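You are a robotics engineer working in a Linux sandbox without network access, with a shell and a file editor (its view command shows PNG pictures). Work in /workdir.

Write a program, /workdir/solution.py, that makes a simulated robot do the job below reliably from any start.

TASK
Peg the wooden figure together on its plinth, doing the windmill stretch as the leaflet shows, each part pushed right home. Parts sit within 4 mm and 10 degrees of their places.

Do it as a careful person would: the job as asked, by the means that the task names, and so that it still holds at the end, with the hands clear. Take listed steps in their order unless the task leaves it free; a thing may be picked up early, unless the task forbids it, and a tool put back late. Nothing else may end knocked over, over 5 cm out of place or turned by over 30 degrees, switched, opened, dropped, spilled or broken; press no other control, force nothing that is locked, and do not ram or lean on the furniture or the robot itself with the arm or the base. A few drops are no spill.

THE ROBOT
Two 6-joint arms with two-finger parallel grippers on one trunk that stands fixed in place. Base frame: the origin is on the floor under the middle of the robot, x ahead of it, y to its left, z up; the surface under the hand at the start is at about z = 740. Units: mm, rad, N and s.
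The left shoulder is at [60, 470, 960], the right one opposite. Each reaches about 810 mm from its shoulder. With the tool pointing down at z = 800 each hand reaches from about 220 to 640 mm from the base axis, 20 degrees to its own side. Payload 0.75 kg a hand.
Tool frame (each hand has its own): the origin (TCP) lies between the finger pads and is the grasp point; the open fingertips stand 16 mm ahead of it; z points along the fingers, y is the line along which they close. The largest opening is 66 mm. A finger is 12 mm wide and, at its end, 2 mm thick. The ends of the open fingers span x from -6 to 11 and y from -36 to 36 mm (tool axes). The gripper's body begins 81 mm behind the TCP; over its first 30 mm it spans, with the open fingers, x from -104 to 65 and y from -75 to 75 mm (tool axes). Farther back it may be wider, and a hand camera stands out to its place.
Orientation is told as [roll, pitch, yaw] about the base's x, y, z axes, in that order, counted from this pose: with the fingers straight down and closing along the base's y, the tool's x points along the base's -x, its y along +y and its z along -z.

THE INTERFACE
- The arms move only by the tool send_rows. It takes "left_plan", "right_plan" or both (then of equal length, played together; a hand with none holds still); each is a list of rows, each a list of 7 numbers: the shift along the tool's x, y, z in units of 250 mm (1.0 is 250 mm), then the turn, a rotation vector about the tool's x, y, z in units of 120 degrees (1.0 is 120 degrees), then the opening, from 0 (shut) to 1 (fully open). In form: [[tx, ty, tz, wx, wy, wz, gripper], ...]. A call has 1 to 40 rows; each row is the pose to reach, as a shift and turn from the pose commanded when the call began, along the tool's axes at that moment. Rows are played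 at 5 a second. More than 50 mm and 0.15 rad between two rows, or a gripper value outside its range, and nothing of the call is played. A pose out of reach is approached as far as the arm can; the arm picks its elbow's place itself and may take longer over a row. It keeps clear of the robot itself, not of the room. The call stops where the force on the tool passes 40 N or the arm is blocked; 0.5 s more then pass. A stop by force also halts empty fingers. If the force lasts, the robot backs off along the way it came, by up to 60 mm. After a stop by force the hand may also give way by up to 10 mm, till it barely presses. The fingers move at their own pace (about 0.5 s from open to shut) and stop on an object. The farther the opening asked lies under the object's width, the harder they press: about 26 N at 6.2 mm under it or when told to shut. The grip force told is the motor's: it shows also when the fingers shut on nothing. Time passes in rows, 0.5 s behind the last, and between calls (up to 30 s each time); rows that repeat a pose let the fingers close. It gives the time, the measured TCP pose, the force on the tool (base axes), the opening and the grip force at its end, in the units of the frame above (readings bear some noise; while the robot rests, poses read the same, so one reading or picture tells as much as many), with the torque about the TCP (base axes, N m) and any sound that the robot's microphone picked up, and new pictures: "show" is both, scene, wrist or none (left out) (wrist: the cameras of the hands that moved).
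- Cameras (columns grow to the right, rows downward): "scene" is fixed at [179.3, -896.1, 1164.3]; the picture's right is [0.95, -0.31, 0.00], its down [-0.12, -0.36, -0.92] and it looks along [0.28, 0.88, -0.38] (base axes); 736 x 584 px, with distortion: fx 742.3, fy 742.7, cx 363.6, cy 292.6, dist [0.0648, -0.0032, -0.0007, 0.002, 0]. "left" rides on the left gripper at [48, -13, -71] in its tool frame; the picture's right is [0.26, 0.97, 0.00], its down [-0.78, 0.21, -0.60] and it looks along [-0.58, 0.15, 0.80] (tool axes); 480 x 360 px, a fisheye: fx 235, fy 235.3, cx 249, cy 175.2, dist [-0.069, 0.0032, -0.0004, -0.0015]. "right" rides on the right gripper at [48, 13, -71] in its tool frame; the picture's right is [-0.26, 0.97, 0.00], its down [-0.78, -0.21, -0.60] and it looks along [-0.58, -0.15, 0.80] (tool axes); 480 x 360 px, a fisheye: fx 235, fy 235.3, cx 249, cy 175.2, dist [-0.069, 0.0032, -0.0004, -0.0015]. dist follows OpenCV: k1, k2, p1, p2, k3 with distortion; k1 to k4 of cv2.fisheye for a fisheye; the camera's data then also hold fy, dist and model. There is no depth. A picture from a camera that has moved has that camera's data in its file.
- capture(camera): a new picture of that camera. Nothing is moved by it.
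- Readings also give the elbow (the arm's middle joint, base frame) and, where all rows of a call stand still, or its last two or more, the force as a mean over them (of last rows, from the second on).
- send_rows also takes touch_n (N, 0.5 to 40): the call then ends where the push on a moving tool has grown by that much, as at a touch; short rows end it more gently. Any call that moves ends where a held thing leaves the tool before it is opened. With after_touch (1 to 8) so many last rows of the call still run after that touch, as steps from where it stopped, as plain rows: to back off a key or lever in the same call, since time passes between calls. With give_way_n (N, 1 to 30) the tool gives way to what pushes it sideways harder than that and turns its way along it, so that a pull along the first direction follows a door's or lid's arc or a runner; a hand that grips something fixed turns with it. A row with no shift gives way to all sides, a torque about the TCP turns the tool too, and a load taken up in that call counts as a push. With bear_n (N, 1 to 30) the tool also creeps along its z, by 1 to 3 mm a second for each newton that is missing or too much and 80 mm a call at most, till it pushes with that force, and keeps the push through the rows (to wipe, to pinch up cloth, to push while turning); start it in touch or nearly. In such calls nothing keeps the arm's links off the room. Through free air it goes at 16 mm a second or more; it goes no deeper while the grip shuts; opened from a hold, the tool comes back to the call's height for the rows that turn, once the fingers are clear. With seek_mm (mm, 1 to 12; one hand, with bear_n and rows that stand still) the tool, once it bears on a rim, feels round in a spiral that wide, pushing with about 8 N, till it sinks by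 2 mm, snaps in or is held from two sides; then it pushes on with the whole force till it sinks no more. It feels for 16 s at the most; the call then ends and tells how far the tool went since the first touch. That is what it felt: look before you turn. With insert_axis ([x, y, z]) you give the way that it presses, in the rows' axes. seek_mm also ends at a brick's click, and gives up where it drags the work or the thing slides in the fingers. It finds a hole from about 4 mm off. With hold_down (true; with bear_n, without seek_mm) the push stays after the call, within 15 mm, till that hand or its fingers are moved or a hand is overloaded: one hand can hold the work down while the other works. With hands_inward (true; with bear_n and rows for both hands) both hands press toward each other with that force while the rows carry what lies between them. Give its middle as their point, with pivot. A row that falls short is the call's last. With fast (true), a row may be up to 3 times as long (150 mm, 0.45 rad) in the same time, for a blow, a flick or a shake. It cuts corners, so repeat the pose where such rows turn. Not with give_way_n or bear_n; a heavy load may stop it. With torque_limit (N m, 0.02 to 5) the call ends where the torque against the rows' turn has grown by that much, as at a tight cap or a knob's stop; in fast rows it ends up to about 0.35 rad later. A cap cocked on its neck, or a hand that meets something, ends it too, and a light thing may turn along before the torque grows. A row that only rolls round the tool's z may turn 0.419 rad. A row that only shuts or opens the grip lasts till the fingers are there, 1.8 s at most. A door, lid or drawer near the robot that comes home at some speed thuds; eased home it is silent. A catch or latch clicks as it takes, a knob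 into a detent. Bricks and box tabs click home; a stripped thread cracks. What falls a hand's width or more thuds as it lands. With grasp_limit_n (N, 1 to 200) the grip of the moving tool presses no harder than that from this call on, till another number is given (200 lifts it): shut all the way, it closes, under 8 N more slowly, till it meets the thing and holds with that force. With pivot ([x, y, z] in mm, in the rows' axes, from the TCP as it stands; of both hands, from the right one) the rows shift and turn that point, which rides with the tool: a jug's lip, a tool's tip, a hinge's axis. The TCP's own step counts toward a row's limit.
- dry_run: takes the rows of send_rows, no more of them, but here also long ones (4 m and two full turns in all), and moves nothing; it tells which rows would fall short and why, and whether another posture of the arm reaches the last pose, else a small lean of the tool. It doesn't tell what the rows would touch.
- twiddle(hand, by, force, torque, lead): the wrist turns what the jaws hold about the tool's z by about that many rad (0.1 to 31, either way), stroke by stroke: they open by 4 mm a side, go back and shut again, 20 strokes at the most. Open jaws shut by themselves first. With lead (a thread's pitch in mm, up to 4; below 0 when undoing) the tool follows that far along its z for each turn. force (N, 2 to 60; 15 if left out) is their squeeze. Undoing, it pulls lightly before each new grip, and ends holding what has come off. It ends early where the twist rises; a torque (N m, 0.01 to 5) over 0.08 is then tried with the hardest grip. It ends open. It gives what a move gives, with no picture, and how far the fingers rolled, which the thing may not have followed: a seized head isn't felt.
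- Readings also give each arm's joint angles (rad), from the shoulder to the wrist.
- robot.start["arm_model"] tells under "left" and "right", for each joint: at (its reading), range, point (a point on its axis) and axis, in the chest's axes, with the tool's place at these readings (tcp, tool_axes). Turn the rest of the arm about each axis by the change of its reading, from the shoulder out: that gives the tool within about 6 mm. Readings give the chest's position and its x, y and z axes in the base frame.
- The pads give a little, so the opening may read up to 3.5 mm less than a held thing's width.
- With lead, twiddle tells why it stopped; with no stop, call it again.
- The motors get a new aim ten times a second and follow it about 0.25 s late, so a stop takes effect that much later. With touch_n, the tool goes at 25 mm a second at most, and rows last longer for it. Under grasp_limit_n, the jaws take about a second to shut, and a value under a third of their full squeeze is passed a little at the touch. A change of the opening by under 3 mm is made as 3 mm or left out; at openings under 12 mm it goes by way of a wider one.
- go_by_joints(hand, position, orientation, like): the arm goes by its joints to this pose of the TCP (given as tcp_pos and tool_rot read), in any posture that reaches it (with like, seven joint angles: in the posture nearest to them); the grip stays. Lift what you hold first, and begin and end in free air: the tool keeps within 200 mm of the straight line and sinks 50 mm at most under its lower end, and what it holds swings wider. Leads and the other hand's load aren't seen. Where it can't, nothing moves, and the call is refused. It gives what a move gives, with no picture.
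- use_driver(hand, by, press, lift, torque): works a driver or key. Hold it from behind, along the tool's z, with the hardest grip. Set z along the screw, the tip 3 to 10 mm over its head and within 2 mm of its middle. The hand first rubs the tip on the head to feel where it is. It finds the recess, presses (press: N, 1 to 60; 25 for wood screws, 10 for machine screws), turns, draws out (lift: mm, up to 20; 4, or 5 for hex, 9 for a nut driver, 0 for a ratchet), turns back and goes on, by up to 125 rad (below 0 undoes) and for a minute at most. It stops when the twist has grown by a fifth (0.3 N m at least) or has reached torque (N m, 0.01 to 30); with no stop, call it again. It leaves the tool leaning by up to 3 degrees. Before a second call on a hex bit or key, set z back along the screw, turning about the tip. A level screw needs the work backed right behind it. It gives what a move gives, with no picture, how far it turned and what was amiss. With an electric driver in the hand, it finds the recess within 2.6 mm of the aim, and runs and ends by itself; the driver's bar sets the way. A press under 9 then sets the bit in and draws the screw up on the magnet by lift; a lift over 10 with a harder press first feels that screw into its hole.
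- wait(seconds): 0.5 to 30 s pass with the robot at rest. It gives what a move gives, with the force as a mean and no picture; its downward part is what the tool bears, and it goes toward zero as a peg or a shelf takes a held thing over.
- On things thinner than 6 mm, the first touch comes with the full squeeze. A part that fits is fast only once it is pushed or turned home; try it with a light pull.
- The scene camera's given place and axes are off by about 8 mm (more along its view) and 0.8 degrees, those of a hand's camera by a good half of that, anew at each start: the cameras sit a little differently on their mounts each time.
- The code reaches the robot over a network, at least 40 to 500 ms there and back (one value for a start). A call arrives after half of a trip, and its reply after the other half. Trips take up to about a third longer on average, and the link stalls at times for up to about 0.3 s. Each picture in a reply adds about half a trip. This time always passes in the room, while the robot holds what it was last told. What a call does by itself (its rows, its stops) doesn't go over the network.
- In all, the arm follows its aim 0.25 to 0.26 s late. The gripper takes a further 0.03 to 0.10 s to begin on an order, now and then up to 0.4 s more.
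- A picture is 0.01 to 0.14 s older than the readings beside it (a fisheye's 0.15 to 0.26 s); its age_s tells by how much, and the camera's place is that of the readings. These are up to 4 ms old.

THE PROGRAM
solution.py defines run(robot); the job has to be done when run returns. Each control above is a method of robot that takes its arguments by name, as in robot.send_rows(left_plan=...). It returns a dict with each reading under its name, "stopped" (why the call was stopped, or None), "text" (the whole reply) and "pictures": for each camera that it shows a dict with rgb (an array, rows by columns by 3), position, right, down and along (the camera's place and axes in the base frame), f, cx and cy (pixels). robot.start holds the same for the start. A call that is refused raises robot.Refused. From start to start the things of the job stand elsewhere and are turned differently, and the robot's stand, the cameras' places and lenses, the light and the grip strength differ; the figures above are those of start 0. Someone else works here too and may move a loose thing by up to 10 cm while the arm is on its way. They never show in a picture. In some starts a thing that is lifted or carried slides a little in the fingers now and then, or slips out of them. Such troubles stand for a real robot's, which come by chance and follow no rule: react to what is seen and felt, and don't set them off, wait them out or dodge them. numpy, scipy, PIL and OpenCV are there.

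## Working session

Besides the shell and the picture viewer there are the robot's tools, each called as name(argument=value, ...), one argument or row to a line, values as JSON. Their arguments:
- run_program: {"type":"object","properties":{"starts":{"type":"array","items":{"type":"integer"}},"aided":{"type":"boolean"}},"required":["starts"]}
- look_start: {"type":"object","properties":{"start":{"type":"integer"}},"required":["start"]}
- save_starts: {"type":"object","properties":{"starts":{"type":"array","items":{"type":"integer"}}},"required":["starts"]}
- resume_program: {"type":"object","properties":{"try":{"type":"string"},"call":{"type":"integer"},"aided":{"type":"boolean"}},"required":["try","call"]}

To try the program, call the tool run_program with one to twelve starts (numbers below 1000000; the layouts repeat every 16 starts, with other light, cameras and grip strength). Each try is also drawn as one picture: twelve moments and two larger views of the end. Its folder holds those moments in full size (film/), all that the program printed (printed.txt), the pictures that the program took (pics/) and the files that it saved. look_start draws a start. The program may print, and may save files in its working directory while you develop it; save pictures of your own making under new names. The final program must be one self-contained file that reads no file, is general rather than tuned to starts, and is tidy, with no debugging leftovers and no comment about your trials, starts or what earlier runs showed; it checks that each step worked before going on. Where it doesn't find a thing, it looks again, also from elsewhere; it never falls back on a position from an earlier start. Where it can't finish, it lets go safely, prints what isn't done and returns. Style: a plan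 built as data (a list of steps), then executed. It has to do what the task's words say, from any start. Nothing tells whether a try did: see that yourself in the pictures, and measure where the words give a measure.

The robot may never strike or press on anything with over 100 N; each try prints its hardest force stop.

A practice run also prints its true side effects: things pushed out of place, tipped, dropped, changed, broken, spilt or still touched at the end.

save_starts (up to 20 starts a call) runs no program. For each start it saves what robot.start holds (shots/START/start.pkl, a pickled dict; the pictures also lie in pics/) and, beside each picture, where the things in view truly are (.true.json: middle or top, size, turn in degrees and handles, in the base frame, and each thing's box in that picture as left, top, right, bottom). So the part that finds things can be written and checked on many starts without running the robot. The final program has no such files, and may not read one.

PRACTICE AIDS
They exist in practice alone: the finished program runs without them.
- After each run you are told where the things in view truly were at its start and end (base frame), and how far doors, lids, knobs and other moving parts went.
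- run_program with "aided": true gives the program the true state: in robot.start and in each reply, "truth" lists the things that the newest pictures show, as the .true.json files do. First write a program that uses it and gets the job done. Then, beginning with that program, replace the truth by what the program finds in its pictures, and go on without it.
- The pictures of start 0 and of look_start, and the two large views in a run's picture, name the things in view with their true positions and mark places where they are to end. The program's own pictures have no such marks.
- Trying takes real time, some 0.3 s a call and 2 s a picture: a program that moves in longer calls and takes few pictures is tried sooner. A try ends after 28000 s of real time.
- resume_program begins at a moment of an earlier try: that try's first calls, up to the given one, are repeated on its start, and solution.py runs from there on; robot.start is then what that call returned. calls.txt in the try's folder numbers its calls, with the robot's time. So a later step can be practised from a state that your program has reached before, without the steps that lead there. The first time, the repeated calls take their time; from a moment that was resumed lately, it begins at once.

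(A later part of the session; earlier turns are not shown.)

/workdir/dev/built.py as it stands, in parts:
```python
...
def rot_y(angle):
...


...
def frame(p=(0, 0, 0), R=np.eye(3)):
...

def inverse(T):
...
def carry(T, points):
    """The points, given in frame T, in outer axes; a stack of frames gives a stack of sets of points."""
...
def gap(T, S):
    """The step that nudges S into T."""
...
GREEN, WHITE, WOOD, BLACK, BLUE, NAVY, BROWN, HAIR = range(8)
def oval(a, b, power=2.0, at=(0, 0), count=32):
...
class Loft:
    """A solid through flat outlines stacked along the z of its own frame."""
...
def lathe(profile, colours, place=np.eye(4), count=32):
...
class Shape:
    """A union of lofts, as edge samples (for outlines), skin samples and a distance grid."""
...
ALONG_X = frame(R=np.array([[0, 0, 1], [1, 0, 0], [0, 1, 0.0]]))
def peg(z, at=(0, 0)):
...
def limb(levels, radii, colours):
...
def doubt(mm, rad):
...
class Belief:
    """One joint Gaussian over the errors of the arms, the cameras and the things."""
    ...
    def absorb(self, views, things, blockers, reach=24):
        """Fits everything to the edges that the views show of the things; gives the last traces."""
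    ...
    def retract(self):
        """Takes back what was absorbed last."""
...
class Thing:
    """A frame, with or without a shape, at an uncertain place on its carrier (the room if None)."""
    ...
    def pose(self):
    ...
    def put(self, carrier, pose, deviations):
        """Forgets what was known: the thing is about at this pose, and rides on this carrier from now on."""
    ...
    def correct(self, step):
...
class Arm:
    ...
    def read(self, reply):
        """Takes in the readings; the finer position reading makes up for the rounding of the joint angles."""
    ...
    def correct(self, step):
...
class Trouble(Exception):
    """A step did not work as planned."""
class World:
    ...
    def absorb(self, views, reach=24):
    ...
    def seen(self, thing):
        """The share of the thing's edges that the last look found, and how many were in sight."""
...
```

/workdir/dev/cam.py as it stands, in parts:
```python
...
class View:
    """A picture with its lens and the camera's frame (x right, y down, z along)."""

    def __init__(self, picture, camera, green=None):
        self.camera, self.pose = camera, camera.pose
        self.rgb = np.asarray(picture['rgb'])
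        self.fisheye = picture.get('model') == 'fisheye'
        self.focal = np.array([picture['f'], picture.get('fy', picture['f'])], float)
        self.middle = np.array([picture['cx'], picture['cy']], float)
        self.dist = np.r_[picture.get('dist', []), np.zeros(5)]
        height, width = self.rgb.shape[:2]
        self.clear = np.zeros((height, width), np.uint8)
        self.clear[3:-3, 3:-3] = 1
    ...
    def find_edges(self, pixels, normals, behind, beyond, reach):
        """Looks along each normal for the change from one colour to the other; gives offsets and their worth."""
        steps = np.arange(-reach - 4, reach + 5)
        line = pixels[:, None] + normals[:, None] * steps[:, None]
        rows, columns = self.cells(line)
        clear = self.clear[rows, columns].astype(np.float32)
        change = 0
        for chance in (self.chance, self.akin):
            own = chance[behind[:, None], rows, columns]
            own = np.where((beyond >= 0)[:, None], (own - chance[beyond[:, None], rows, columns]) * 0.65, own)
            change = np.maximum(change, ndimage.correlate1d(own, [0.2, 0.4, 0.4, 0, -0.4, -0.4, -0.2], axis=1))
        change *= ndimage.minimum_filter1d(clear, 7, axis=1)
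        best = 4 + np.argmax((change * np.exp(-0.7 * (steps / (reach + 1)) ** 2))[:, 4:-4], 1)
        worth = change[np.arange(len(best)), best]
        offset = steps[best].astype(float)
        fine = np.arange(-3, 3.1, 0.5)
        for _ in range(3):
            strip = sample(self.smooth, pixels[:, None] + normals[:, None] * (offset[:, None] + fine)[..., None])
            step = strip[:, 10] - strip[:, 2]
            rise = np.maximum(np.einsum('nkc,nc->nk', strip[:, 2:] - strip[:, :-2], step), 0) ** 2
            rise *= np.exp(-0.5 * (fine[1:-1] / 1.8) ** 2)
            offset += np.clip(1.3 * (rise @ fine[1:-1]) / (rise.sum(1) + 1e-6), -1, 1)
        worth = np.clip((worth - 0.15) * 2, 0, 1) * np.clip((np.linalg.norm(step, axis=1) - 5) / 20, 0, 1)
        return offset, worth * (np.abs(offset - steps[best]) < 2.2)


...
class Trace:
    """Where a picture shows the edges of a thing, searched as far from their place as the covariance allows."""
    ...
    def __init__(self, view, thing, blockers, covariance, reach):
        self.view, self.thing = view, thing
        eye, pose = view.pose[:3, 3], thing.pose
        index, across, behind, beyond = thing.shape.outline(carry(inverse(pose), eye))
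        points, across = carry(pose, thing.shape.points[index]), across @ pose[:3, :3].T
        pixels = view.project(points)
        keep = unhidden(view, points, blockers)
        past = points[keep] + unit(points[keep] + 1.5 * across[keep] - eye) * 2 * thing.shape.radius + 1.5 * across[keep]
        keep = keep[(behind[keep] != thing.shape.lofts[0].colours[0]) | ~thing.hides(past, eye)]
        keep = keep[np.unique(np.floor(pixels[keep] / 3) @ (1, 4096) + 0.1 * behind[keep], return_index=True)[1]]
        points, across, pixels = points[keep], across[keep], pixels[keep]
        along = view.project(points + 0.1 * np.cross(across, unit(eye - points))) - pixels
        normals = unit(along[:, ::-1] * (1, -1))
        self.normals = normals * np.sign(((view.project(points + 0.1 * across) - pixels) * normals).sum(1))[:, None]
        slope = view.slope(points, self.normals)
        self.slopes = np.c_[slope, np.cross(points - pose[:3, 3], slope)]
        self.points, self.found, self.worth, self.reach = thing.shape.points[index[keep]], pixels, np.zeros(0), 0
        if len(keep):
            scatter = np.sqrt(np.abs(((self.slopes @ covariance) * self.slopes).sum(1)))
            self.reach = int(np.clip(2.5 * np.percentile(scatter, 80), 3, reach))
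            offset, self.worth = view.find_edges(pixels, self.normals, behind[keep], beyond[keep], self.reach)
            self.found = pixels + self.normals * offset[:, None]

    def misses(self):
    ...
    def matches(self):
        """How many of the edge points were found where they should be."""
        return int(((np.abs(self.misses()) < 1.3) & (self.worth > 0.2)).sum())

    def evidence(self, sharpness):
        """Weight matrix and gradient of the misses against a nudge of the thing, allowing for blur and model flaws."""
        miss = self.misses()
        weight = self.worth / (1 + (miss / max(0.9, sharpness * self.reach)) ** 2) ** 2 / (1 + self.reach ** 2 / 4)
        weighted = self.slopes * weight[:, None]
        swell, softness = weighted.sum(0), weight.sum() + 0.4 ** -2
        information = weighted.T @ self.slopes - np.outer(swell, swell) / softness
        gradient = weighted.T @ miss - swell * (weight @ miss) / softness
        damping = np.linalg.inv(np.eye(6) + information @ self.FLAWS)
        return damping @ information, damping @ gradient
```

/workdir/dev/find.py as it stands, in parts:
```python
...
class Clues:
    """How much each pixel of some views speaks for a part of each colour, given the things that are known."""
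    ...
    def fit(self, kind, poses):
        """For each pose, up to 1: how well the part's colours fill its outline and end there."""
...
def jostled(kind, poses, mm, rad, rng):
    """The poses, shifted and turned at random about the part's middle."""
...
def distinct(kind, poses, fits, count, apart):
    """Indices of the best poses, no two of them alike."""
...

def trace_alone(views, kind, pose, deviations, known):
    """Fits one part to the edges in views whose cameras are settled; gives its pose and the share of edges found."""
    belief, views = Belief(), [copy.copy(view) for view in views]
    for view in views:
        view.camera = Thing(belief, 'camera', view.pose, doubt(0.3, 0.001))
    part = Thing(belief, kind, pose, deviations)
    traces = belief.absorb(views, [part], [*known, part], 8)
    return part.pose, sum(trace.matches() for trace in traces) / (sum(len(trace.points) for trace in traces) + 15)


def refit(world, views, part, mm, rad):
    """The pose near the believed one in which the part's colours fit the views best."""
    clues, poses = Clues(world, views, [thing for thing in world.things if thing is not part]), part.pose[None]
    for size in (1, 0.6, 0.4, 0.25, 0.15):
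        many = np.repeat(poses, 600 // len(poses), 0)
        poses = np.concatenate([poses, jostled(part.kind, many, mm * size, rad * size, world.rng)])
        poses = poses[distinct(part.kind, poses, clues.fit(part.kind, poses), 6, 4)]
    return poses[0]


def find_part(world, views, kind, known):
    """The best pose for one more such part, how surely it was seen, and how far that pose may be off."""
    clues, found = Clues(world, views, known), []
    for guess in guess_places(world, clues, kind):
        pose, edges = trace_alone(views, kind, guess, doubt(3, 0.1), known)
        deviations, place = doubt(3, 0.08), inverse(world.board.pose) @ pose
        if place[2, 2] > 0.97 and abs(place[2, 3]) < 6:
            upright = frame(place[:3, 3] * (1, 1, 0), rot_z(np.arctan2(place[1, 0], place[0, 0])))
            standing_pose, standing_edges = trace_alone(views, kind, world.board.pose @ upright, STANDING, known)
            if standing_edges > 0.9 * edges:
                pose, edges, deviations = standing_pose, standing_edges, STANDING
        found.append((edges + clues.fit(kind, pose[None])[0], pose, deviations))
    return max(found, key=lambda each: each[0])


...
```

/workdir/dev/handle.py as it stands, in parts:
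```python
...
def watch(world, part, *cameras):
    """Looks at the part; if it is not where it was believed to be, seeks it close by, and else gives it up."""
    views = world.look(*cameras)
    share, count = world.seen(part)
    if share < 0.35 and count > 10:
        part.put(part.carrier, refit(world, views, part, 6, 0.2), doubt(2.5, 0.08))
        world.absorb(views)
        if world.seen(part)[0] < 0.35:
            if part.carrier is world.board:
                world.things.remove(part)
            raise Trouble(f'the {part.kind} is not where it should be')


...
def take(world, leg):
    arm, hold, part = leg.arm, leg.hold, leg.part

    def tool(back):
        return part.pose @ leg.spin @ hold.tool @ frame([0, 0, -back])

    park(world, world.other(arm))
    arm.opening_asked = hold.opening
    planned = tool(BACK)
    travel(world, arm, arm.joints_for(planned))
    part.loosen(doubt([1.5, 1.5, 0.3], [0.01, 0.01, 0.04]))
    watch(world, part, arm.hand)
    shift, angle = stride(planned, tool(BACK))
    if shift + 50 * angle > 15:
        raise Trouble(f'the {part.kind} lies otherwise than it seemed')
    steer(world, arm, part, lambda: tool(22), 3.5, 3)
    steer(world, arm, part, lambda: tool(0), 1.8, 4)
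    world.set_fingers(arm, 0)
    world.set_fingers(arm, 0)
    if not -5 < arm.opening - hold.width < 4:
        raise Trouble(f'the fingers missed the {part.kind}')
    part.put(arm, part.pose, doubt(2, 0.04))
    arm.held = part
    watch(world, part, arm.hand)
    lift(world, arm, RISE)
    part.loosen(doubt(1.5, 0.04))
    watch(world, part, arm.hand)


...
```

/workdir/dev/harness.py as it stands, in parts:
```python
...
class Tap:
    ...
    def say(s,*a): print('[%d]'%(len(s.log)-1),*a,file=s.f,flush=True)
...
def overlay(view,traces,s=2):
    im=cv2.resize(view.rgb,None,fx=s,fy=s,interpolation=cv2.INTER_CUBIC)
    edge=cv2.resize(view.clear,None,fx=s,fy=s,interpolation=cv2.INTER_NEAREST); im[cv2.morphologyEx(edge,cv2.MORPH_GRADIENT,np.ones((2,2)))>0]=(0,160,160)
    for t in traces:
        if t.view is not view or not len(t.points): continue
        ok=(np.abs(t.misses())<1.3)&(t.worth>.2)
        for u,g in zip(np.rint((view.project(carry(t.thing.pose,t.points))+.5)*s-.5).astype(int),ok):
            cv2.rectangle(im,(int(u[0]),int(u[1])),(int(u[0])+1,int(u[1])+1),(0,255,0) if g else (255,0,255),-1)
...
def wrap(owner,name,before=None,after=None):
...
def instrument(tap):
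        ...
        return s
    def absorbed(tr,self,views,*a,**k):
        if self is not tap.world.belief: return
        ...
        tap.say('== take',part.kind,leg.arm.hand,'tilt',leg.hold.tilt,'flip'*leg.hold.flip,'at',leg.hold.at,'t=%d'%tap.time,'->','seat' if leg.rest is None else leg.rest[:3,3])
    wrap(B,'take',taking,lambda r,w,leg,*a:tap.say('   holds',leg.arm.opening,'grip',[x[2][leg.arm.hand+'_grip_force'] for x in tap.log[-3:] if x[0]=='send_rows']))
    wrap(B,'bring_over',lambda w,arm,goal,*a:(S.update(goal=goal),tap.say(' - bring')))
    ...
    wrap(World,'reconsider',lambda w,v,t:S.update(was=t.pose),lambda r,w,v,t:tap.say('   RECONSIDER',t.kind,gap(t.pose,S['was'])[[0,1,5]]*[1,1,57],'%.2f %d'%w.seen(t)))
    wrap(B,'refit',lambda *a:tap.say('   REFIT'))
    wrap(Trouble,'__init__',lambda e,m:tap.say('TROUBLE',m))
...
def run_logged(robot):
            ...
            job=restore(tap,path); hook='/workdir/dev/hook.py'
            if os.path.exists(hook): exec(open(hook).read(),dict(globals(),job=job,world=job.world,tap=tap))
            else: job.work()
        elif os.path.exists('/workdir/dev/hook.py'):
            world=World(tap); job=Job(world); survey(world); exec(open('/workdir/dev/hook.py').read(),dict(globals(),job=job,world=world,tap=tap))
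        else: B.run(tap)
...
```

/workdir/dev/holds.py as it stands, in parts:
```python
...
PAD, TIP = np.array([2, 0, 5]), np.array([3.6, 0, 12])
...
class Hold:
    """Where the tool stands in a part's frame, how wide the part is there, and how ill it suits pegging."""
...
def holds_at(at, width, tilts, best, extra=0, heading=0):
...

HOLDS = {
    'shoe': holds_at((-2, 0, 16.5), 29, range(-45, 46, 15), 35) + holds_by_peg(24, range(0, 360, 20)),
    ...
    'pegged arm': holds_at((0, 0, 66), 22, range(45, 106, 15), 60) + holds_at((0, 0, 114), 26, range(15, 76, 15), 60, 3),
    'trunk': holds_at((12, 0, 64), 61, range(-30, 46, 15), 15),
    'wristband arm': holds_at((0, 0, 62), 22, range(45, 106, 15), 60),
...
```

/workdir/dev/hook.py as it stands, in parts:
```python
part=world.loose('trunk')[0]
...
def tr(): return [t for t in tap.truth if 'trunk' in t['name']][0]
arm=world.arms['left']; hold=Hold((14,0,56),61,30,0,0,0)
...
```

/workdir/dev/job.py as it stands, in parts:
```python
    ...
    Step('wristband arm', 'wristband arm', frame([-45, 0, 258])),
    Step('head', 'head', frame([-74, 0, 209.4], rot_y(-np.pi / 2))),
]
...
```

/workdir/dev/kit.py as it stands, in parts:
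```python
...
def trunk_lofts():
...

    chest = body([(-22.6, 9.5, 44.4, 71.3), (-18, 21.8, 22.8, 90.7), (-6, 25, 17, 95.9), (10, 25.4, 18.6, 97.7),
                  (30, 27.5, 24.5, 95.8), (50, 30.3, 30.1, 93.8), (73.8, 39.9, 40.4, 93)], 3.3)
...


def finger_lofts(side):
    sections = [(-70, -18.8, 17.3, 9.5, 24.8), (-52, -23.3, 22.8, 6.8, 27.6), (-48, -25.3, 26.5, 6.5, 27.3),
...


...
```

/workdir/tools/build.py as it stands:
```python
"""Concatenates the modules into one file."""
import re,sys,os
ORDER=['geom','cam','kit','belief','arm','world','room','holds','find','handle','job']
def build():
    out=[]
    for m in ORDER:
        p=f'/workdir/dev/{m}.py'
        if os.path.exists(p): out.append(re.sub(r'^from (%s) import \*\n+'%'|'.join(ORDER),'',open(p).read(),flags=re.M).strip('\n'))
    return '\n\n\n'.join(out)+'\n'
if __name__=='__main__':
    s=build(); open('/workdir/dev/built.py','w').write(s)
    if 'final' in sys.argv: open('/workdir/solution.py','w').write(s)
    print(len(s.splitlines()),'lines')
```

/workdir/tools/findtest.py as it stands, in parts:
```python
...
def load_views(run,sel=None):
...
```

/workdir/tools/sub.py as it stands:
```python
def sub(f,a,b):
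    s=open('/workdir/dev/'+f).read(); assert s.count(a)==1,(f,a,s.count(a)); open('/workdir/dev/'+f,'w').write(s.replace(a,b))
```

View /tmp/m.jpg

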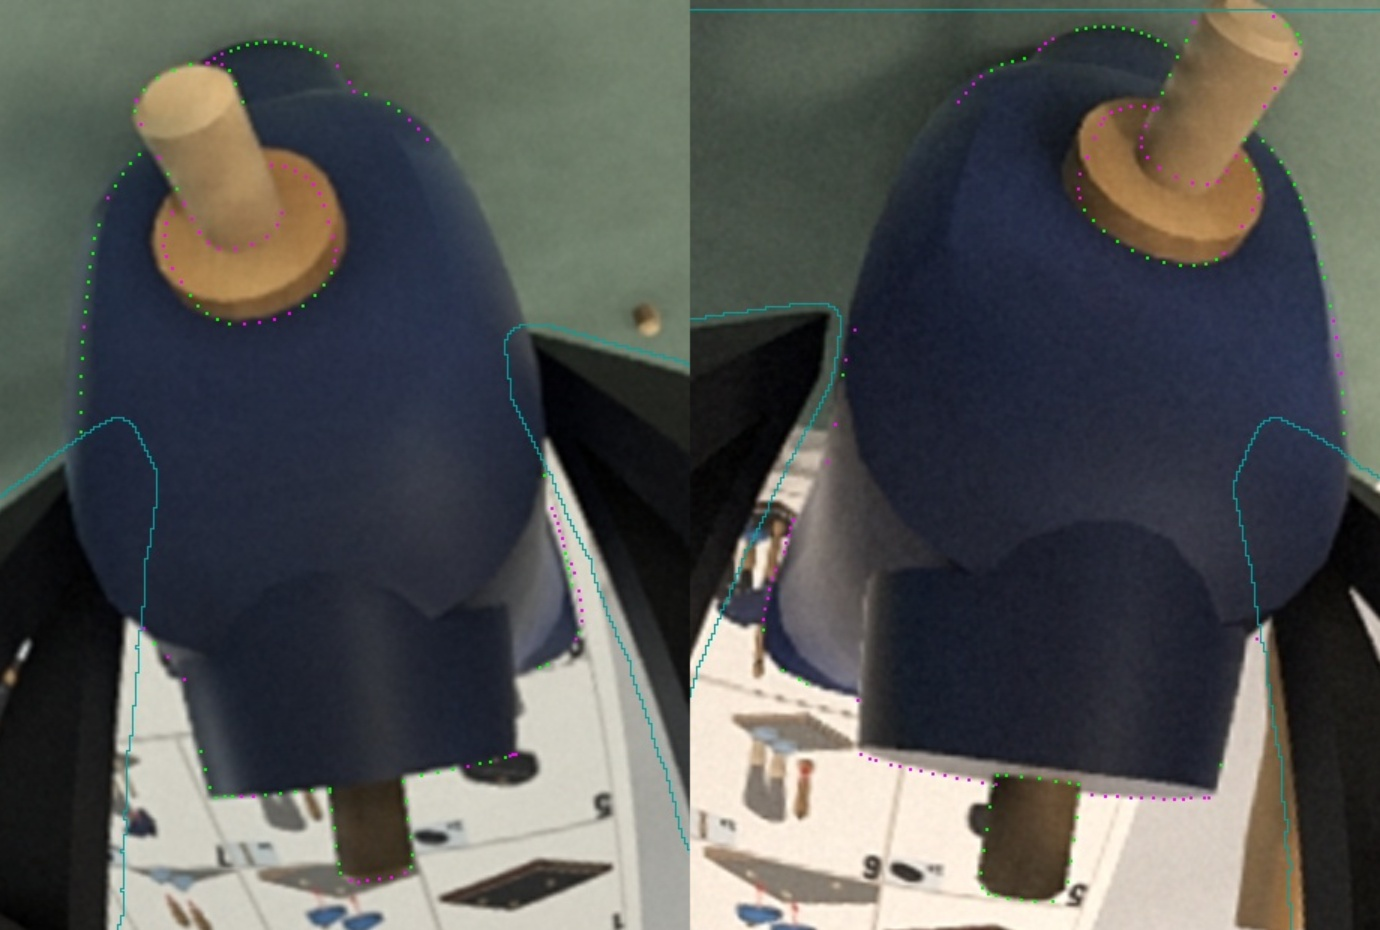

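```bash
cd /workdir; python3 - <<'E'
import sys; sys.path[:0]=['dev','tools']
from sub import sub
sub('cam.py',"""        change *= ndimage.minimum_filter1d""","""        ground = self.chance[GREEN, rows, columns] * ((beyond < 0) & (behind != GREEN))[:, None]
        change = np.maximum(change, ndimage.correlate1d(-ground, self.STEP, axis=1))
        change *= ndimage.minimum_filter1d""")
sub('cam.py',"[0.2, 0.4, 0.4, 0, -0.4, -0.4, -0.2]","self.STEP")
sub('cam.py','''y down, z along)."""
''','''y down, z along)."""

    STEP = [0.2, 0.4, 0.4, 0, -0.4, -0.4, -0.2]
''')
sub('cam.py',"""        self.slopes = np.c_[slope,""","""        self.leeway = np.hypot(1.2, 0.4 * np.linalg.norm(slope, axis=1))
        self.slopes = np.c_[slope,""")
sub('cam.py',"(np.abs(self.misses()) < 1.3)","(np.abs(self.misses()) < self.leeway)")
sub('cam.py',"max(0.9, sharpness * self.reach)","np.maximum(0.7 * self.leeway, sharpness * self.reach)")
sub('harness.py',"np.abs(t.misses())<1.3","np.abs(t.misses())<t.leeway")
E
python3 tools/build.py; cat > tools/fittrunk.py <<'E'
import sys; sys.path[:0]=['/workdir/dev','/workdir/tools']
from findtest import *
np.set_printoptions(precision=1)
chest=[(-22.6, 9.5, 44.4, 71.3), (-18, 21.8, 22.8, 90.7), (-6, 25, 17, 95.9), (10, 25.4, 18.6, 97.7),(30, 27.5, 24.5, 95.8), (50, 30.3, 30.1, 93.8), (73.8, 39.9, 40.4, 93)]
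seat=[(73, 40.7, 60.1, 90.8), (85, 41.4, 60.4, 90.8), (100, 40.9, 60.2, 88.1), (110, 38.5, 60.4, 84.2),(118, 35.3, 60.4, 79.8), (124.9, 25.3, 60.4, 68.3)]
rest=[3.3,4.3,57.4,15.5,17,18.3,15.8,106.2,-28.8,7.7,-44.8,4,20,87]
x0=np.r_[np.ravel(chest),np.ravel(seat),rest]; sd=np.full(len(x0),1.5); sd[52:54]=.4; sd[-2:]=3
def lofts(x):
    def body(sections, power):
        outlines = [oval(half, (top - low) / 2, power, (0, (top + low) / 2), 48) for _, half, low, top in sections]
        return Loft([section[0] for section in sections], outlines, NAVY, ALONG_X)
    r=x[52:]; neck = ALONG_X @ frame([0, r[2], 0])
    return [body(x[:28].reshape(-1,4),r[0]),body(x[28:52].reshape(-1,4),r[1]),limb([0,r[12],r[13],r[7]],r[3:7],NAVY),peg(106),lathe([(r[8],r[9]),(-20,r[9])],WOOD,neck,16),lathe([(r[10],r[11]-.8),(r[10]+.8,r[11]),(r[8],r[11])],WOOD,neck,16)]
data=[]
for run in ('015_start18','016_start18','016_start24','017_start18','018_start21','018_start37','019_start37','019_start21','013_start3','013_start7','013_start11'):
    def sel(V):
        V=list({(d['call'],d['camera']):d for d in V}.values()); out=[]
        for d in V:
            if run=='015_start18' and d['call']>327 or run=='017_start18' and d['call']>354: continue
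            P=dict(d['things']); T=P.get('trunk',P['board']@frame([50,175,0]) if run[:3]=='013' else None) if 'board' in P else None
            if T is None: continue
            loc=carry(inverse(d['pose']),carry(T,[38,0,58]))
            if np.linalg.norm(loc)<420 and loc[2]/np.linalg.norm(loc)>.7 and all(np.linalg.norm(loc-o[1])>18 or np.linalg.norm(carry(inverse(T),d['pose'][:3,3])-o[2])>18 for o in out): out.append((d,loc,carry(inverse(T),d['pose'][:3,3]))); d['T']=T
        return [o[0] for o in out]
    for v in load_views(run,sel):
        b=Belief(); T=[Thing(b,k,P) for k,P in v.d['things'] if k!='trunk']; nom=T[0].pose@frame([50,175,0])
        on=np.linalg.norm(gap(nom,v.d['T'])[:3])<2
        t=Thing(b,'trunk',nom if on else v.d['T']); data.append([run,v,t,T,np.zeros(6),doubt([.5,.5,.25],.004) if on else doubt(1.5,.02)])
print(len(data),'views')
x=x0.copy()
for it in range(7):
    sh=Shape(lofts(x),2,1.0); sh.points; D=[]
    for i in range(len(x)):
        y=x.copy(); y[i]+=.05; D.append((Shape(lofts(y),2,1.0,like=sh).points-sh.points)/.05)
    D=np.array(D); from scipy.spatial import cKDTree; kd=cKDTree(sh.points+1e-6*sh.tangents)
    H=np.diag(1/sd**2); g=(x-x0)/sd**2; back=[]; m=n=0
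    for run,v,t,T,moved,dev in data:
        t.shape=sh; tr=Trace(v,t,T+[t],np.eye(6)*np.square(doubt(1,.004)),6 if it<4 else 4)
        if len(tr.points)<20: back.append(None); continue
        idx=kd.query(tr.points)[1]; miss=tr.misses(); w=tr.worth/(1+(miss/(tr.leeway*(1.5 if it<4 else .8)))**2)**2/tr.leeway**2; m+=tr.matches(); n+=len(miss)
        A=np.einsum('pnk,nk->np',D[:,idx],tr.slopes[:,:3]@t.pose[:3,:3]); Bm=np.c_[tr.slopes,np.ones(len(miss))]
        W=np.linalg.inv(Bm.T@(Bm*w[:,None])+np.diag(1/np.r_[dev,.3]**2)); C=A.T@(Bm*w[:,None]); gb=Bm.T@(w*miss)+np.r_[moved/dev**2,0]
        H+=A.T@(A*w[:,None])-C@W@C.T; g+=A.T@(w*miss)-C@W@gb; back.append((W,C,gb))
    dx=-np.linalg.solve(H,g); x+=dx
    for d,bk in zip(data,back):
        if bk: s=-(bk[0]@(bk[2]+bk[1].T@dx))[:6]; d[2].correct(s); d[4]+=s
    print(it,m,n,'%.2f'%(m/n),np.abs(dx).max().round(2),flush=True)
print([tuple(r) for r in x[:28].reshape(-1,4).round(1).tolist()]); print([tuple(r) for r in x[28:52].reshape(-1,4).round(1).tolist()]); print(x[52:].round(2).tolist())
sh=Shape(lofts(x),2,1.0); S=[]
for run,v,t,T,moved,dev in data:
    t.shape=sh; tr=Trace(v,t,T+[t],np.eye(6)*1e-6,3)
    if len(tr.points)>40: S.append(tr.matches()/len(tr.points)); cv2.imwrite('/tmp/o_%.2f_%s_%03d.jpg'%(S[-1],run[:3],v.d['call']),overlay(v,[tr])[...,::-1])
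print(np.percentile(S,[0,10,50,90])*100)
E
rm -f /tmp/o_*; time python3 tools/fittrunk.py
```

```text
1842 lines
156 views
0 8660 14675 0.59 1.96
1 10794 15827 0.68 2.1
2 11263 15910 0.71 2.22
3 11334 15737 0.72 1.31
4 11624 15585 0.75 0.82
5 11735 15664 0.75 0.3
6 11714 15625 0.75 1.06
[(-22.8, 11.8, 44.2, 71.6), (-15.8, 23.3, 20.1, 94.3), (-13.8, 24.9, 18.8, 93.5), (10.0, 26.7, 18.6, 97.7), (30.2, 28.7, 24.6, 95.6), (51.1, 32.2, 30.9, 93.5), (73.3, 41.0, 40.1, 94.7)]
[(73.8, 40.8, 60.3, 92.5), (84.9, 41.1, 61.0, 90.7), (98.9, 41.3, 60.8, 87.9), (110.4, 38.2, 60.9, 84.4), (117.5, 36.0, 61.1, 80.9), (124.7, 26.0, 61.0, 69.0)]
[3.2, 4.62, 57.05, 15.42, 17.38, 18.34, 15.96, 106.38, -28.25, 8.9, -44.88, 3.9, 19.85, 87.02]
[10.8 62.  77.8 90. ]
real	0m30.912s
user	0m43.725s
sys	0m2.873s
```

```bash
cd /workdir; ls /tmp/o_* | head -12 | tr '\n' ' '; python3 tools/mont.py /tmp/m.jpg 4 0.5 0 $(ls /tmp/o_* | head -6) $(ls /tmp/o_0.7*_01[689]* | head -2)
```

```text
/tmp/o_0.11_018_055.jpg /tmp/o_0.13_019_197.jpg /tmp/o_0.16_019_068.jpg /tmp/o_0.24_019_082.jpg /tmp/o_0.27_019_056.jpg /tmp/o_0.47_019_324.jpg /tmp/o_0.53_015_130.jpg /tmp/o_0.56_016_131.jpg /tmp/o_0.56_018_100.jpg /tmp/o_0.60_015_128.jpg /tmp/o_0.60_019_079.jpg /tmp/o_0.60_019_195.jpg 
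```

View /tmp/m.jpg

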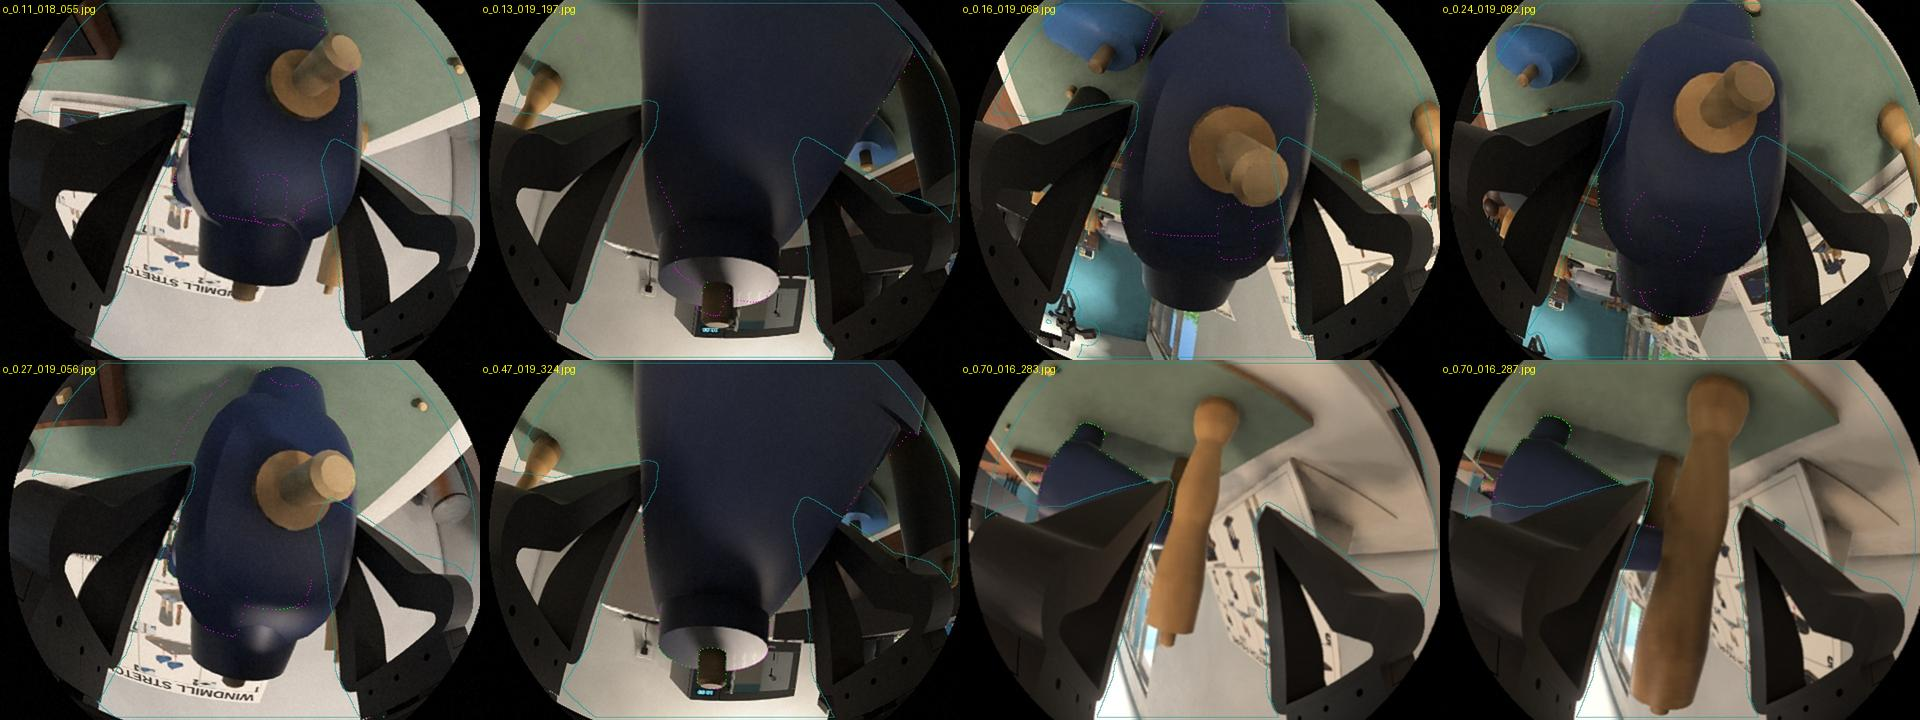

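```bash
cd /workdir; python3 - <<'E'
import sys; sys.path[:0]=['dev','tools']
from sub import sub
s=open('dev/kit.py').read()
a=s.index("    chest = body("); b=s.index("def finger_lofts")
s=s[:a]+'''    chest = body([(-22.8, 11.8, 44.2, 71.6), (-15.8, 23.3, 20.5, 93.5), (-13.8, 24.9, 18.8, 94), (10, 26.7, 18.6, 97.7),
                  (30.2, 28.7, 24.6, 95.6), (51.1, 32.2, 30.9, 93.5), (73.5, 41, 40.1, 94.5)], 3.2)
    seat = body([(73.5, 40.8, 60.4, 92.5), (85, 41.1, 60.8, 90.7), (99, 41.3, 60.8, 87.9), (110.4, 38.2, 60.8, 84.4),
                 (117.5, 36, 60.8, 80.9), (124.7, 26, 60.8, 69)], 4.6)
    neck = ALONG_X @ frame([0, 57, 0])
    return [chest, seat, limb([0, 20, 87, 106.3], [15.4, 17.4, 18.3, 16], NAVY), peg(106),
            lathe([(-28.3, 8.9), (-20, 8.9)], WOOD, neck, 16), lathe([(-44.9, 3.1), (-44.1, 3.9), (-28.3, 3.9)], WOOD, neck, 16)]


'''+s[b:]
open('dev/kit.py','w').write(s)
sub('job.py',"frame([-74, 0, 209.4]","frame([-73.2, 0, 209]")
sub('holds.py',"""HOLDS = {""","""def holds_of_trunk():
    \"\"\"The trunk widens toward its weight, so the fingertips' leading corners go as far along it as they open.\"\"\"
    return [Hold((33, 0, 50), 64.7, tilt, abs(tilt - 30) / 12 + 3 * flip, 0, flip, np.array([8.8 if flip else -1.6, 0, 16]))
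            for tilt in (15, 25, 35, 45, 55) for flip in (False, True)]


HOLDS = {""")
sub('holds.py',"holds_at((12, 0, 64), 61, range(-30, 46, 15), 15)","holds_of_trunk()")
s=open('dev/find.py').read()
a=s.index("def refit("); b=s.index("def find_part")
s=s[:a]+'''def refit(world, views, part):
    """Seeks a part close to its believed pose, and, if held, swung about the fingertips; gives its pose and its share of edges."""
    known = [thing for thing in world.things if thing is not part]
    clues, poses = Clues(world, views, known), part.pose[None]
    for size in (1, 0.6, 0.4, 0.25, 0.15):
        many = np.repeat(poses, 600 // len(poses), 0)
        poses = np.concatenate([poses, jostled(part.kind, many, 6 * size, 0.2 * size, world.rng)])
        poses = poses[distinct(part.kind, poses, clues.fit(part.kind, poses), 5, 6)]
    guesses = [part.pose, *poses]
    if isinstance(part.carrier, Arm):
        swung = part.carrier.pose @ frame(TIP, rot_y(np.arange(-2, 2, 0.05))) @ frame(-TIP) @ part.place
        guesses.extend(swung[distinct(part.kind, swung, clues.fit(part.kind, swung), 6, 8)])
    return max([trace_alone(views, part.kind, guess, doubt(2.5, 0.06), known, 16) for guess in guesses], key=lambda found: found[1])


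'''+s[b:]
open('dev/find.py','w').write(s)
sub('find.py',"def trace_alone(views, kind, pose, deviations, known):","def trace_alone(views, kind, pose, deviations, known, reach=8):")
sub('find.py',"[*known, part], 8)","[*known, part], reach)")
sub('handle.py',"""    if share < 0.35 and count > 10:
        part.put(part.carrier, refit(world, views, part, 6, 0.2), doubt(2.5, 0.08))
        world.absorb(views)
        if world.seen(part)[0] < 0.35:
            if part.carrier is world.board:
                world.things.remove(part)
            raise Trouble(f'the {part.kind} is not where it should be')
""","""    if share < 0.4 and count > 10:
        pose, found = refit(world, views, part)
        if found > max(0.33, share + 0.1):
            world.belief.retract()
            part.put(part.carrier, pose, doubt(2, 0.04))
            world.absorb(views)
        elif share < 0.25:
            if part.carrier is world.board:
                world.things.remove(part)
            raise Trouble(f'the {part.kind} is not where it should be')
""")
sub('handle.py',"if not -5 < arm.opening - hold.width < 4:","if not (-1.6 if part.kind == 'trunk' else -5) < arm.opening - hold.width < 4:")
sub('harness.py',"wrap(B,'refit',lambda *a:tap.say('   REFIT'))","wrap(B,'refit',after=lambda r,*a:tap.say('   REFIT %.2f'%r[1]))")
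sub('harness.py',"""    def absorbed(""","""    wrap(Tap,'say',lambda *a:None)
    def absorbed(""") if 0 else None
sub('harness.py',"wrap(B,'take',taking","wrap(B,'take',taking")
sub('harness.py',"exec(open(hook).read(),dict(globals(),job=job,world=job.world,tap=tap))","exec(open(hook).read(),dict(vars(B),**dict(B=B,os=os,job=job,world=job.world,tap=tap)))")
sub('harness.py',"exec(open('/workdir/dev/hook.py').read(),dict(globals(),job=job,world=world,tap=tap))","exec(open('/workdir/dev/hook.py').read(),dict(vars(B),**dict(B=B,os=os,job=job,world=world,tap=tap)))")
E
python3 tools/build.py; mv dev/hook.py tools/hook_grip.py; echo /workdir/runs/016_start18/ck_314.pkl > dev/resume.txt
```

```text
1856 lines
```

resume_program(
  try="016_start18",
  call=314,
  aided=true,
)

```text
start 18: the program ran to its end; ended at 814 s after 258 calls; force stops 0; side effects: fig head is still touched; picture: runs/020_start18/film.png
truly, at the start (base frame, mm): toy shoe middle [361.0, -4.0, 766.0], turned 36.0 degrees; toy shoe middle [276.0, -243.0, 766.0], turned -169.0 degrees; figure shin middle [503.0, 110.0, 787.0], turned 5.0 degrees; figure shin middle [337.0, -311.0, 787.0], turned 165.0 degrees; figure thigh middle [392.0, 118.0, 789.0], turned 145.0 degrees; figure thigh middle [424.0, -465.0, 789.0], turned -139.0 degrees; hip block middle [549.0, -339.0, 771.0], turned -111.0 degrees; pegged arm middle [550.0, 90.0, 821.0], turned -90.0 degrees; figure trunk middle [498.0, 0.0, 807.0], turned -90.0 degrees; wristband arm middle [560.0, -430.0, 813.0], turned -90.0 degrees; figure head middle [549.0, -166.0, 780.0], turned 129.0 degrees; weighted plinth middle [410.0, -175.0, 763.0], turned -90.0 degrees; figure kit board middle [435.0, -175.0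, 778.0], turned -90.0 degrees; kneading disc middle [320.0, -575.0, 751.0], turned -90.0 degrees; kneading disc middle [438.0, -575.0, 751.0], turned -90.0 degrees; idler gear middle [545.0, -560.0, 750.0], turned -90.0 degrees
truly, at the end (base frame, mm): toy shoe middle [452.0, -208.0, 784.0], turned -90.0 degrees; toy shoe middle [452.0, -142.0, 784.0], turned -89.0 degrees; figure shin middle [466.0, -208.0, 829.0], turned 170.0 degrees; figure shin middle [466.0, -142.0, 829.0], turned -155.0 degrees; figure thigh middle [466.0, -208.0, 897.0], turned -139.0 degrees; figure thigh middle [466.0, -142.0, 897.0], turned -76.0 degrees; hip block middle [466.0, -175.0, 949.0], turned -90.0 degrees; pegged arm middle [366.0, -175.0, 839.0], turned -89.0 degrees; figure trunk middle [404.0, -175.0, 960.0], turned -90.0 degrees; wristband arm middle [366.0, -175.0, 1071.0], turned -29.0 degrees; figure head middle [285.0, -182.0, 957.0], turned -2.0 degrees; weighted plinth middle [411.0, -175.0, 763.0], turned -90.0 degrees; figure kit board middle [435.0, -175.0, 778.0], turned -90.0 degrees; kneading disc middle [320.0, -575.0, 751.0], turned -90.0 degrees
trunk: the trunk is not home
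trunk: the trunk is not where it should be
head: the head does not go on
head: no head is to be seen
head: no head is to be seen
FAILED
```

```bash
cd /workdir; python3 tools/brief.py 020 0 999 all | cut -c1-170 | head -70
```

```text
[315] look 
[315] == take trunk right tilt 35 at (33, 0, 50) t=0 -> seat
[318] look 142/200 trunk tilt0.1 true [498 0 807] yaw0 tilt0 foot749 
[320] look 127/179 trunk tilt0.1 true [498 0 807] yaw0 tilt0 foot749 
[322] look 102/143 trunk tilt0.1 true [499 0 807] yaw0 tilt0 foot749 
[325] look 114/147 trunk grip[1.8 0.5 -0.9 -0.5 0.5 -0.3] true [499 0 807] yaw0 tilt0 foot749 
[330] look 116/146 trunk grip[1.4 0.5 -0. -0.6 -0.3 -0.3] true [495 -3 826] yaw0 tilt1 foot767 
[330] holds 65.2 grip [30.9, 30.3]
[333] look 116/147 75/96 trunk rel[-2.3 0.2 43.2 -0.5 -1. -0.5] grip[1.6 0.5 -0.1 -0.5 -0.4 -0.2] true [401 -177 1002] yaw-1 tilt1 foot942 
[335] look 121/147 trunk rel[0.8 -1.4 22.7 -0.4 0.2 0. ] grip[1.5 0.5 -0.1 -0.5 -0.4 -0.3] true [405 -177 982] yaw0 tilt1 foot922 
[338] look 114/146 74/94 trunk rel[-1.6 -0.6 15.5 0.3 0.2 -0. ] grip[1.5 0.6 -0.1 -0.5 -0.4 -0.3] true [403 -176 974] yaw0 tilt0 foot915 
[341] look 119/147 74/94 trunk rel[0.3 -0. 14.5 -0.1 0.1 -0.2] grip[1.5 0.6 -0. -0.6 -0.4 -0.3] true [405 -176 973] yaw-1 tilt0 foot914 
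[342] press [0. 0.2 0.6] open 65.2 trunk rel[0.5 1.6 1.1 0.1 -0.4 0.1]
[343] press [-0.8 -0.3 12.3] open 65.2 trunk rel[1.3 1.1 0.5 -0.3 -0.2 0.3]
[344] press [-2.2 -1.4 3.7] open 65.2 trunk rel[1.4 1.6 0.6 -0.3 -0.2 0.6]
[346] look 111/146 72/91 trunk rel[0.3 1.4 0.8 0.3 -0.2 0.5] grip[1.7 0.7 -0.6 -0.6 0.2 -0.3] true [405 -174 960] yaw0 tilt0 foot901 
[348] plinth [0.8 -0.2 0.3 -0. -0. 0.1] true [410 -175 763] yaw0 tilt0 foot749
[350] look 17/174 8/115 trunk rel[-2.2 -1.2 -2. 0. -1.1 -0.8] true [382 -173 960] yaw-2 tilt1 foot900 BAD hip bl:1/38 thigh:1/32 thigh:1/32
[350] REFIT 0.48
[350] look 73/111 84/114 trunk rel[-20.5 1.5 -0.4 -0.5 0.8 -2.1] true [382 -173 960] yaw-2 tilt1 foot900 BAD hip bl:2/42 thigh:1/34 thigh:1/32
[350] TROUBLE the trunk is not home
[353] look 103/123 110/142 trunk rel[-21.2 2.5 0. -0.6 0.3 -2.1] true [382 -173 960] yaw-2 tilt1 foot900 BAD hip bl:2/40 thigh:1/34 thigh:1/32
[355] look BAD hip bl:2/42 thigh:2/35 thigh:1/32
[355] == take trunk right tilt 25 at (33, 0, 50) t=521 -> seat
[357] look 112/157 trunk tilt0.7 true [382 -173 960] yaw-2 tilt1 foot900 
[359] look 143/187 trunk tilt0.7 true [382 -173 960] yaw-2 tilt1 foot900 
[361] look 104/150 trunk tilt0.7 true [382 -173 960] yaw-2 tilt1 foot900 
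[364] look 106/148 trunk grip[0.9 0.4 -1.6 -0.1 -0.1 -0.1] true [383 -173 960] yaw-2 tilt1 foot900 
[368] look 115/152 trunk grip[0.7 0.6 -1.3 -0.3 -0.3 -0.2] true [381 -173 988] yaw-2 tilt1 foot929 
[368] holds 65.2 grip [32.7, 32.8]
[371] look 112/150 71/94 trunk rel[0.1 -0.1 38.1 -0. -0. 0. ] grip[0.6 0.6 -1.2 -0.3 -0.3 -0.1] true [405 -176 997] yaw0 tilt0 foot938 BAD hip bl:1/65 thigh:1/41 thigh:1/
[373] look 30/153 trunk rel[2.3 0.4 24.1 -0.5 -0.6 -0.4] grip[0.6 0.6 -1.3 -0.6 -0.4 -0. ] true [406 -176 984] yaw-1 tilt9 foot913 
[373] REFIT 0.28
[373] TROUBLE the trunk is not where it should be
[376] look 88/141 55/80 trunk rel[-10.8 0.9 28.4 -7.6 -0. 0.2] grip[-4.6 0.7 5.5 -0.2 -8.1 0.1] true [423 -334 827] yaw20 tilt21 foot742 BAD hip bl:0/78 thigh:2/41 thigh:
[378] look 97/135 trunk rel[-3.6 0.1 11.3 -0.2 0.1 0. ] grip[-4.8 0.6 5.7 -0.2 -8.1 0. ] true [426 -334 801] yaw20 tilt28 foot709 
[381] look 104/136 59/79 trunk rel[-4.3 1.7 6.4 0. -0.3 0.3] grip[-4.9 0.6 5.7 -0.2 -8.2 0.1] true [423 -334 796] yaw20 tilt28 foot704 BAD hip bl:1/65 thigh:2/32 thigh:2/
[382] press [-0.4 -0.2 4.7] open 64.8 trunk rel[-0.7 -1. 0.2 0.1 0.2 -0.2]
[383] press [-3.9 0.5 1.5] open 64.8 trunk rel[-0.8 -0.9 0.2 0.1 0.2 -0.5]
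[385] plinth [0.4 -0.4 0.3 -0. -0. 0. ] true [410 -175 763] yaw0 tilt0 foot749
[386] look 119/163 trunk rel[1.1 -0.3 0. 0.1 -0.2 -0.8] true [424 -335 789] yaw19 tilt29 foot696 
[389] look 81/123 78/108 trunk rel[0.5 -0.4 0.1 0.3 -0.2 -0.9] true [424 -335 789] yaw19 tilt29 foot696 BAD hip bl:5/83 thigh:1/41 thigh:2/33
[391] look BAD hip bl:4/83 thigh:1/41 thigh:3/33
[391] == take trunk right tilt 15 at (33, 0, 50) t=568 -> seat
[393] look 110/153 trunk tilt29.6 true [424 -335 789] yaw19 tilt29 foot696 
[395] look 105/141 trunk tilt29.7 true [424 -335 789] yaw19 tilt29 foot696 
[397] look 97/132 trunk tilt29.7 true [425 -336 789] yaw19 tilt29 foot696 
[400] look 90/138 trunk grip[-0.3 0.7 -2. -0.9 0.3 -0.1] true [424 -336 789] yaw19 tilt29 foot696 
[403] look 107/139 trunk grip[-0.3 0.9 -2.1 -1.1 0.1 -0.3] true [424 -336 819] yaw20 tilt30 foot726 
[403] holds 64.8 grip [33.3, 33.5]
[406] look 76/136 73/105 trunk rel[0.6 -0.4 34.9 -0.4 0.7 -0.6] grip[-0.1 0.9 -2.4 -1.1 0.1 -0.3] true [404 -176 994] yaw-1 tilt1 foot934 BAD hip bl:0/62 thigh:2/41 thigh
[408] look 80/137 trunk rel[-0.5 -1. 22.4 0.3 -0.1 0.2] grip[-0. 0.8 -2.4 -1.1 0.1 -0.3] true [404 -176 981] yaw0 tilt0 foot922 
[411] look 40/134 31/97 trunk rel[1.7 0.3 19.7 -1. -0.5 -0.6] grip[-0. 1.1 -2.1 -1.2 -0.3 0. ] true [405 -176 979] yaw0 tilt5 foot914 BAD hip bl:1/51 thigh:3/39 thigh:3/3
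[411] REFIT 0.71
[411] look 88/121 71/105 trunk rel[5.5 -0.2 18. -4.3 -0.1 -0.5] grip[-3.3 0.7 0.4 -0.9 -3.6 -0.2] true [405 -176 979] yaw0 tilt5 foot914 BAD hip bl:1/51 thigh:3/39 thigh:
[414] look 14/121 17/98 trunk rel[-0.2 -0.1 17.5 -0.1 -0.3 0.4] grip[-3.4 0.7 0.5 -1. -3.5 -0.2] true [403 -175 977] yaw0 tilt9 foot907 BAD hip bl:1/51 thigh:2/38 thigh:3
[414] REFIT 0.71
[414] look 71/98 73/92 trunk rel[8.8 -0.2 13.3 -8.7 -0.2 0.3] grip[-11.4 0.6 6.4 -0.8 -12.1 -0.1] true [403 -175 977] yaw0 tilt9 foot907 BAD hip bl:1/51 thigh:2/38 thigh:
[417] look 8/101 18/97 trunk rel[1. 1.4 17.6 -0.4 -0.3 -0.4] grip[-11.4 0.8 6.3 -0.7 -12.1 -0. ] true [404 -174 977] yaw0 tilt9 foot907 BAD hip bl:0/51 thigh:1/38 thigh:3
[417] REFIT 0.71
[417] look 79/118 78/99 trunk rel[9.6 0.9 13.3 -8.7 -0. -0.2] grip[-19.8 0.4 10.8 -0.5 -20.4 -0.2] true [404 -174 977] yaw0 tilt9 foot907 BAD hip bl:0/50 thigh:1/37 thigh
[420] look 14/119 17/99 trunk rel[1. 0.8 16.6 -0.6 -0.2 -0.5] grip[-20. 0.6 10.8 -0.5 -20.4 0.2] true [403 -175 977] yaw0 tilt8 foot907 BAD hip bl:0/51 thigh:2/38 thigh:4
[420] REFIT 0.76
[420] look 92/113 87/108 trunk rel[8.5 0.5 12.8 -8.2 -0.1 -0. ] grip[-27.8 0.4 13.9 -0.5 -28. -0.3] true [403 -175 977] yaw0 tilt8 foot907 BAD hip bl:0/50 thigh:2/37 thig
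[423] look 15/118 24/101 trunk rel[-1.3 0.6 16.3 -0.1 -0. 0.1] grip[-27.7 0.5 13.8 -0.5 -28.3 -0.1] true [403 -174 977] yaw0 tilt8 foot907 BAD hip bl:0/50 thigh:1/38 thig
[423] REFIT 0.71
[423] look 87/134 85/103 trunk rel[7.9 -0.4 12.5 -8.1 0.5 0.7] grip[-37.6 -0.5 15.3 0.1 -36.2 -0.6] true [403 -174 977] yaw0 tilt8 foot907 BAD hip bl:0/50 thigh:1/37 thig
[426] look 15/137 17/105 trunk rel[-0.6 2.4 16.7 -0.3 -0.7 0.1] grip[-37.6 -0.5 15.4 0.3 -36.4 -0.6] true [404 -173 977] yaw-1 tilt8 foot907 BAD hip bl:0/51 thigh:2/38 th
[426] REFIT 0.70
[426] look 97/139 78/101 trunk rel[8.7 2.3 12.7 -7.7 0.1 -0.8] grip[-47.7 -0.6 15.6 0.9 -43.8 0.3] true [404 -173 977] yaw-1 tilt8 foot907 BAD hip bl:0/49 thigh:2/37 thig
```

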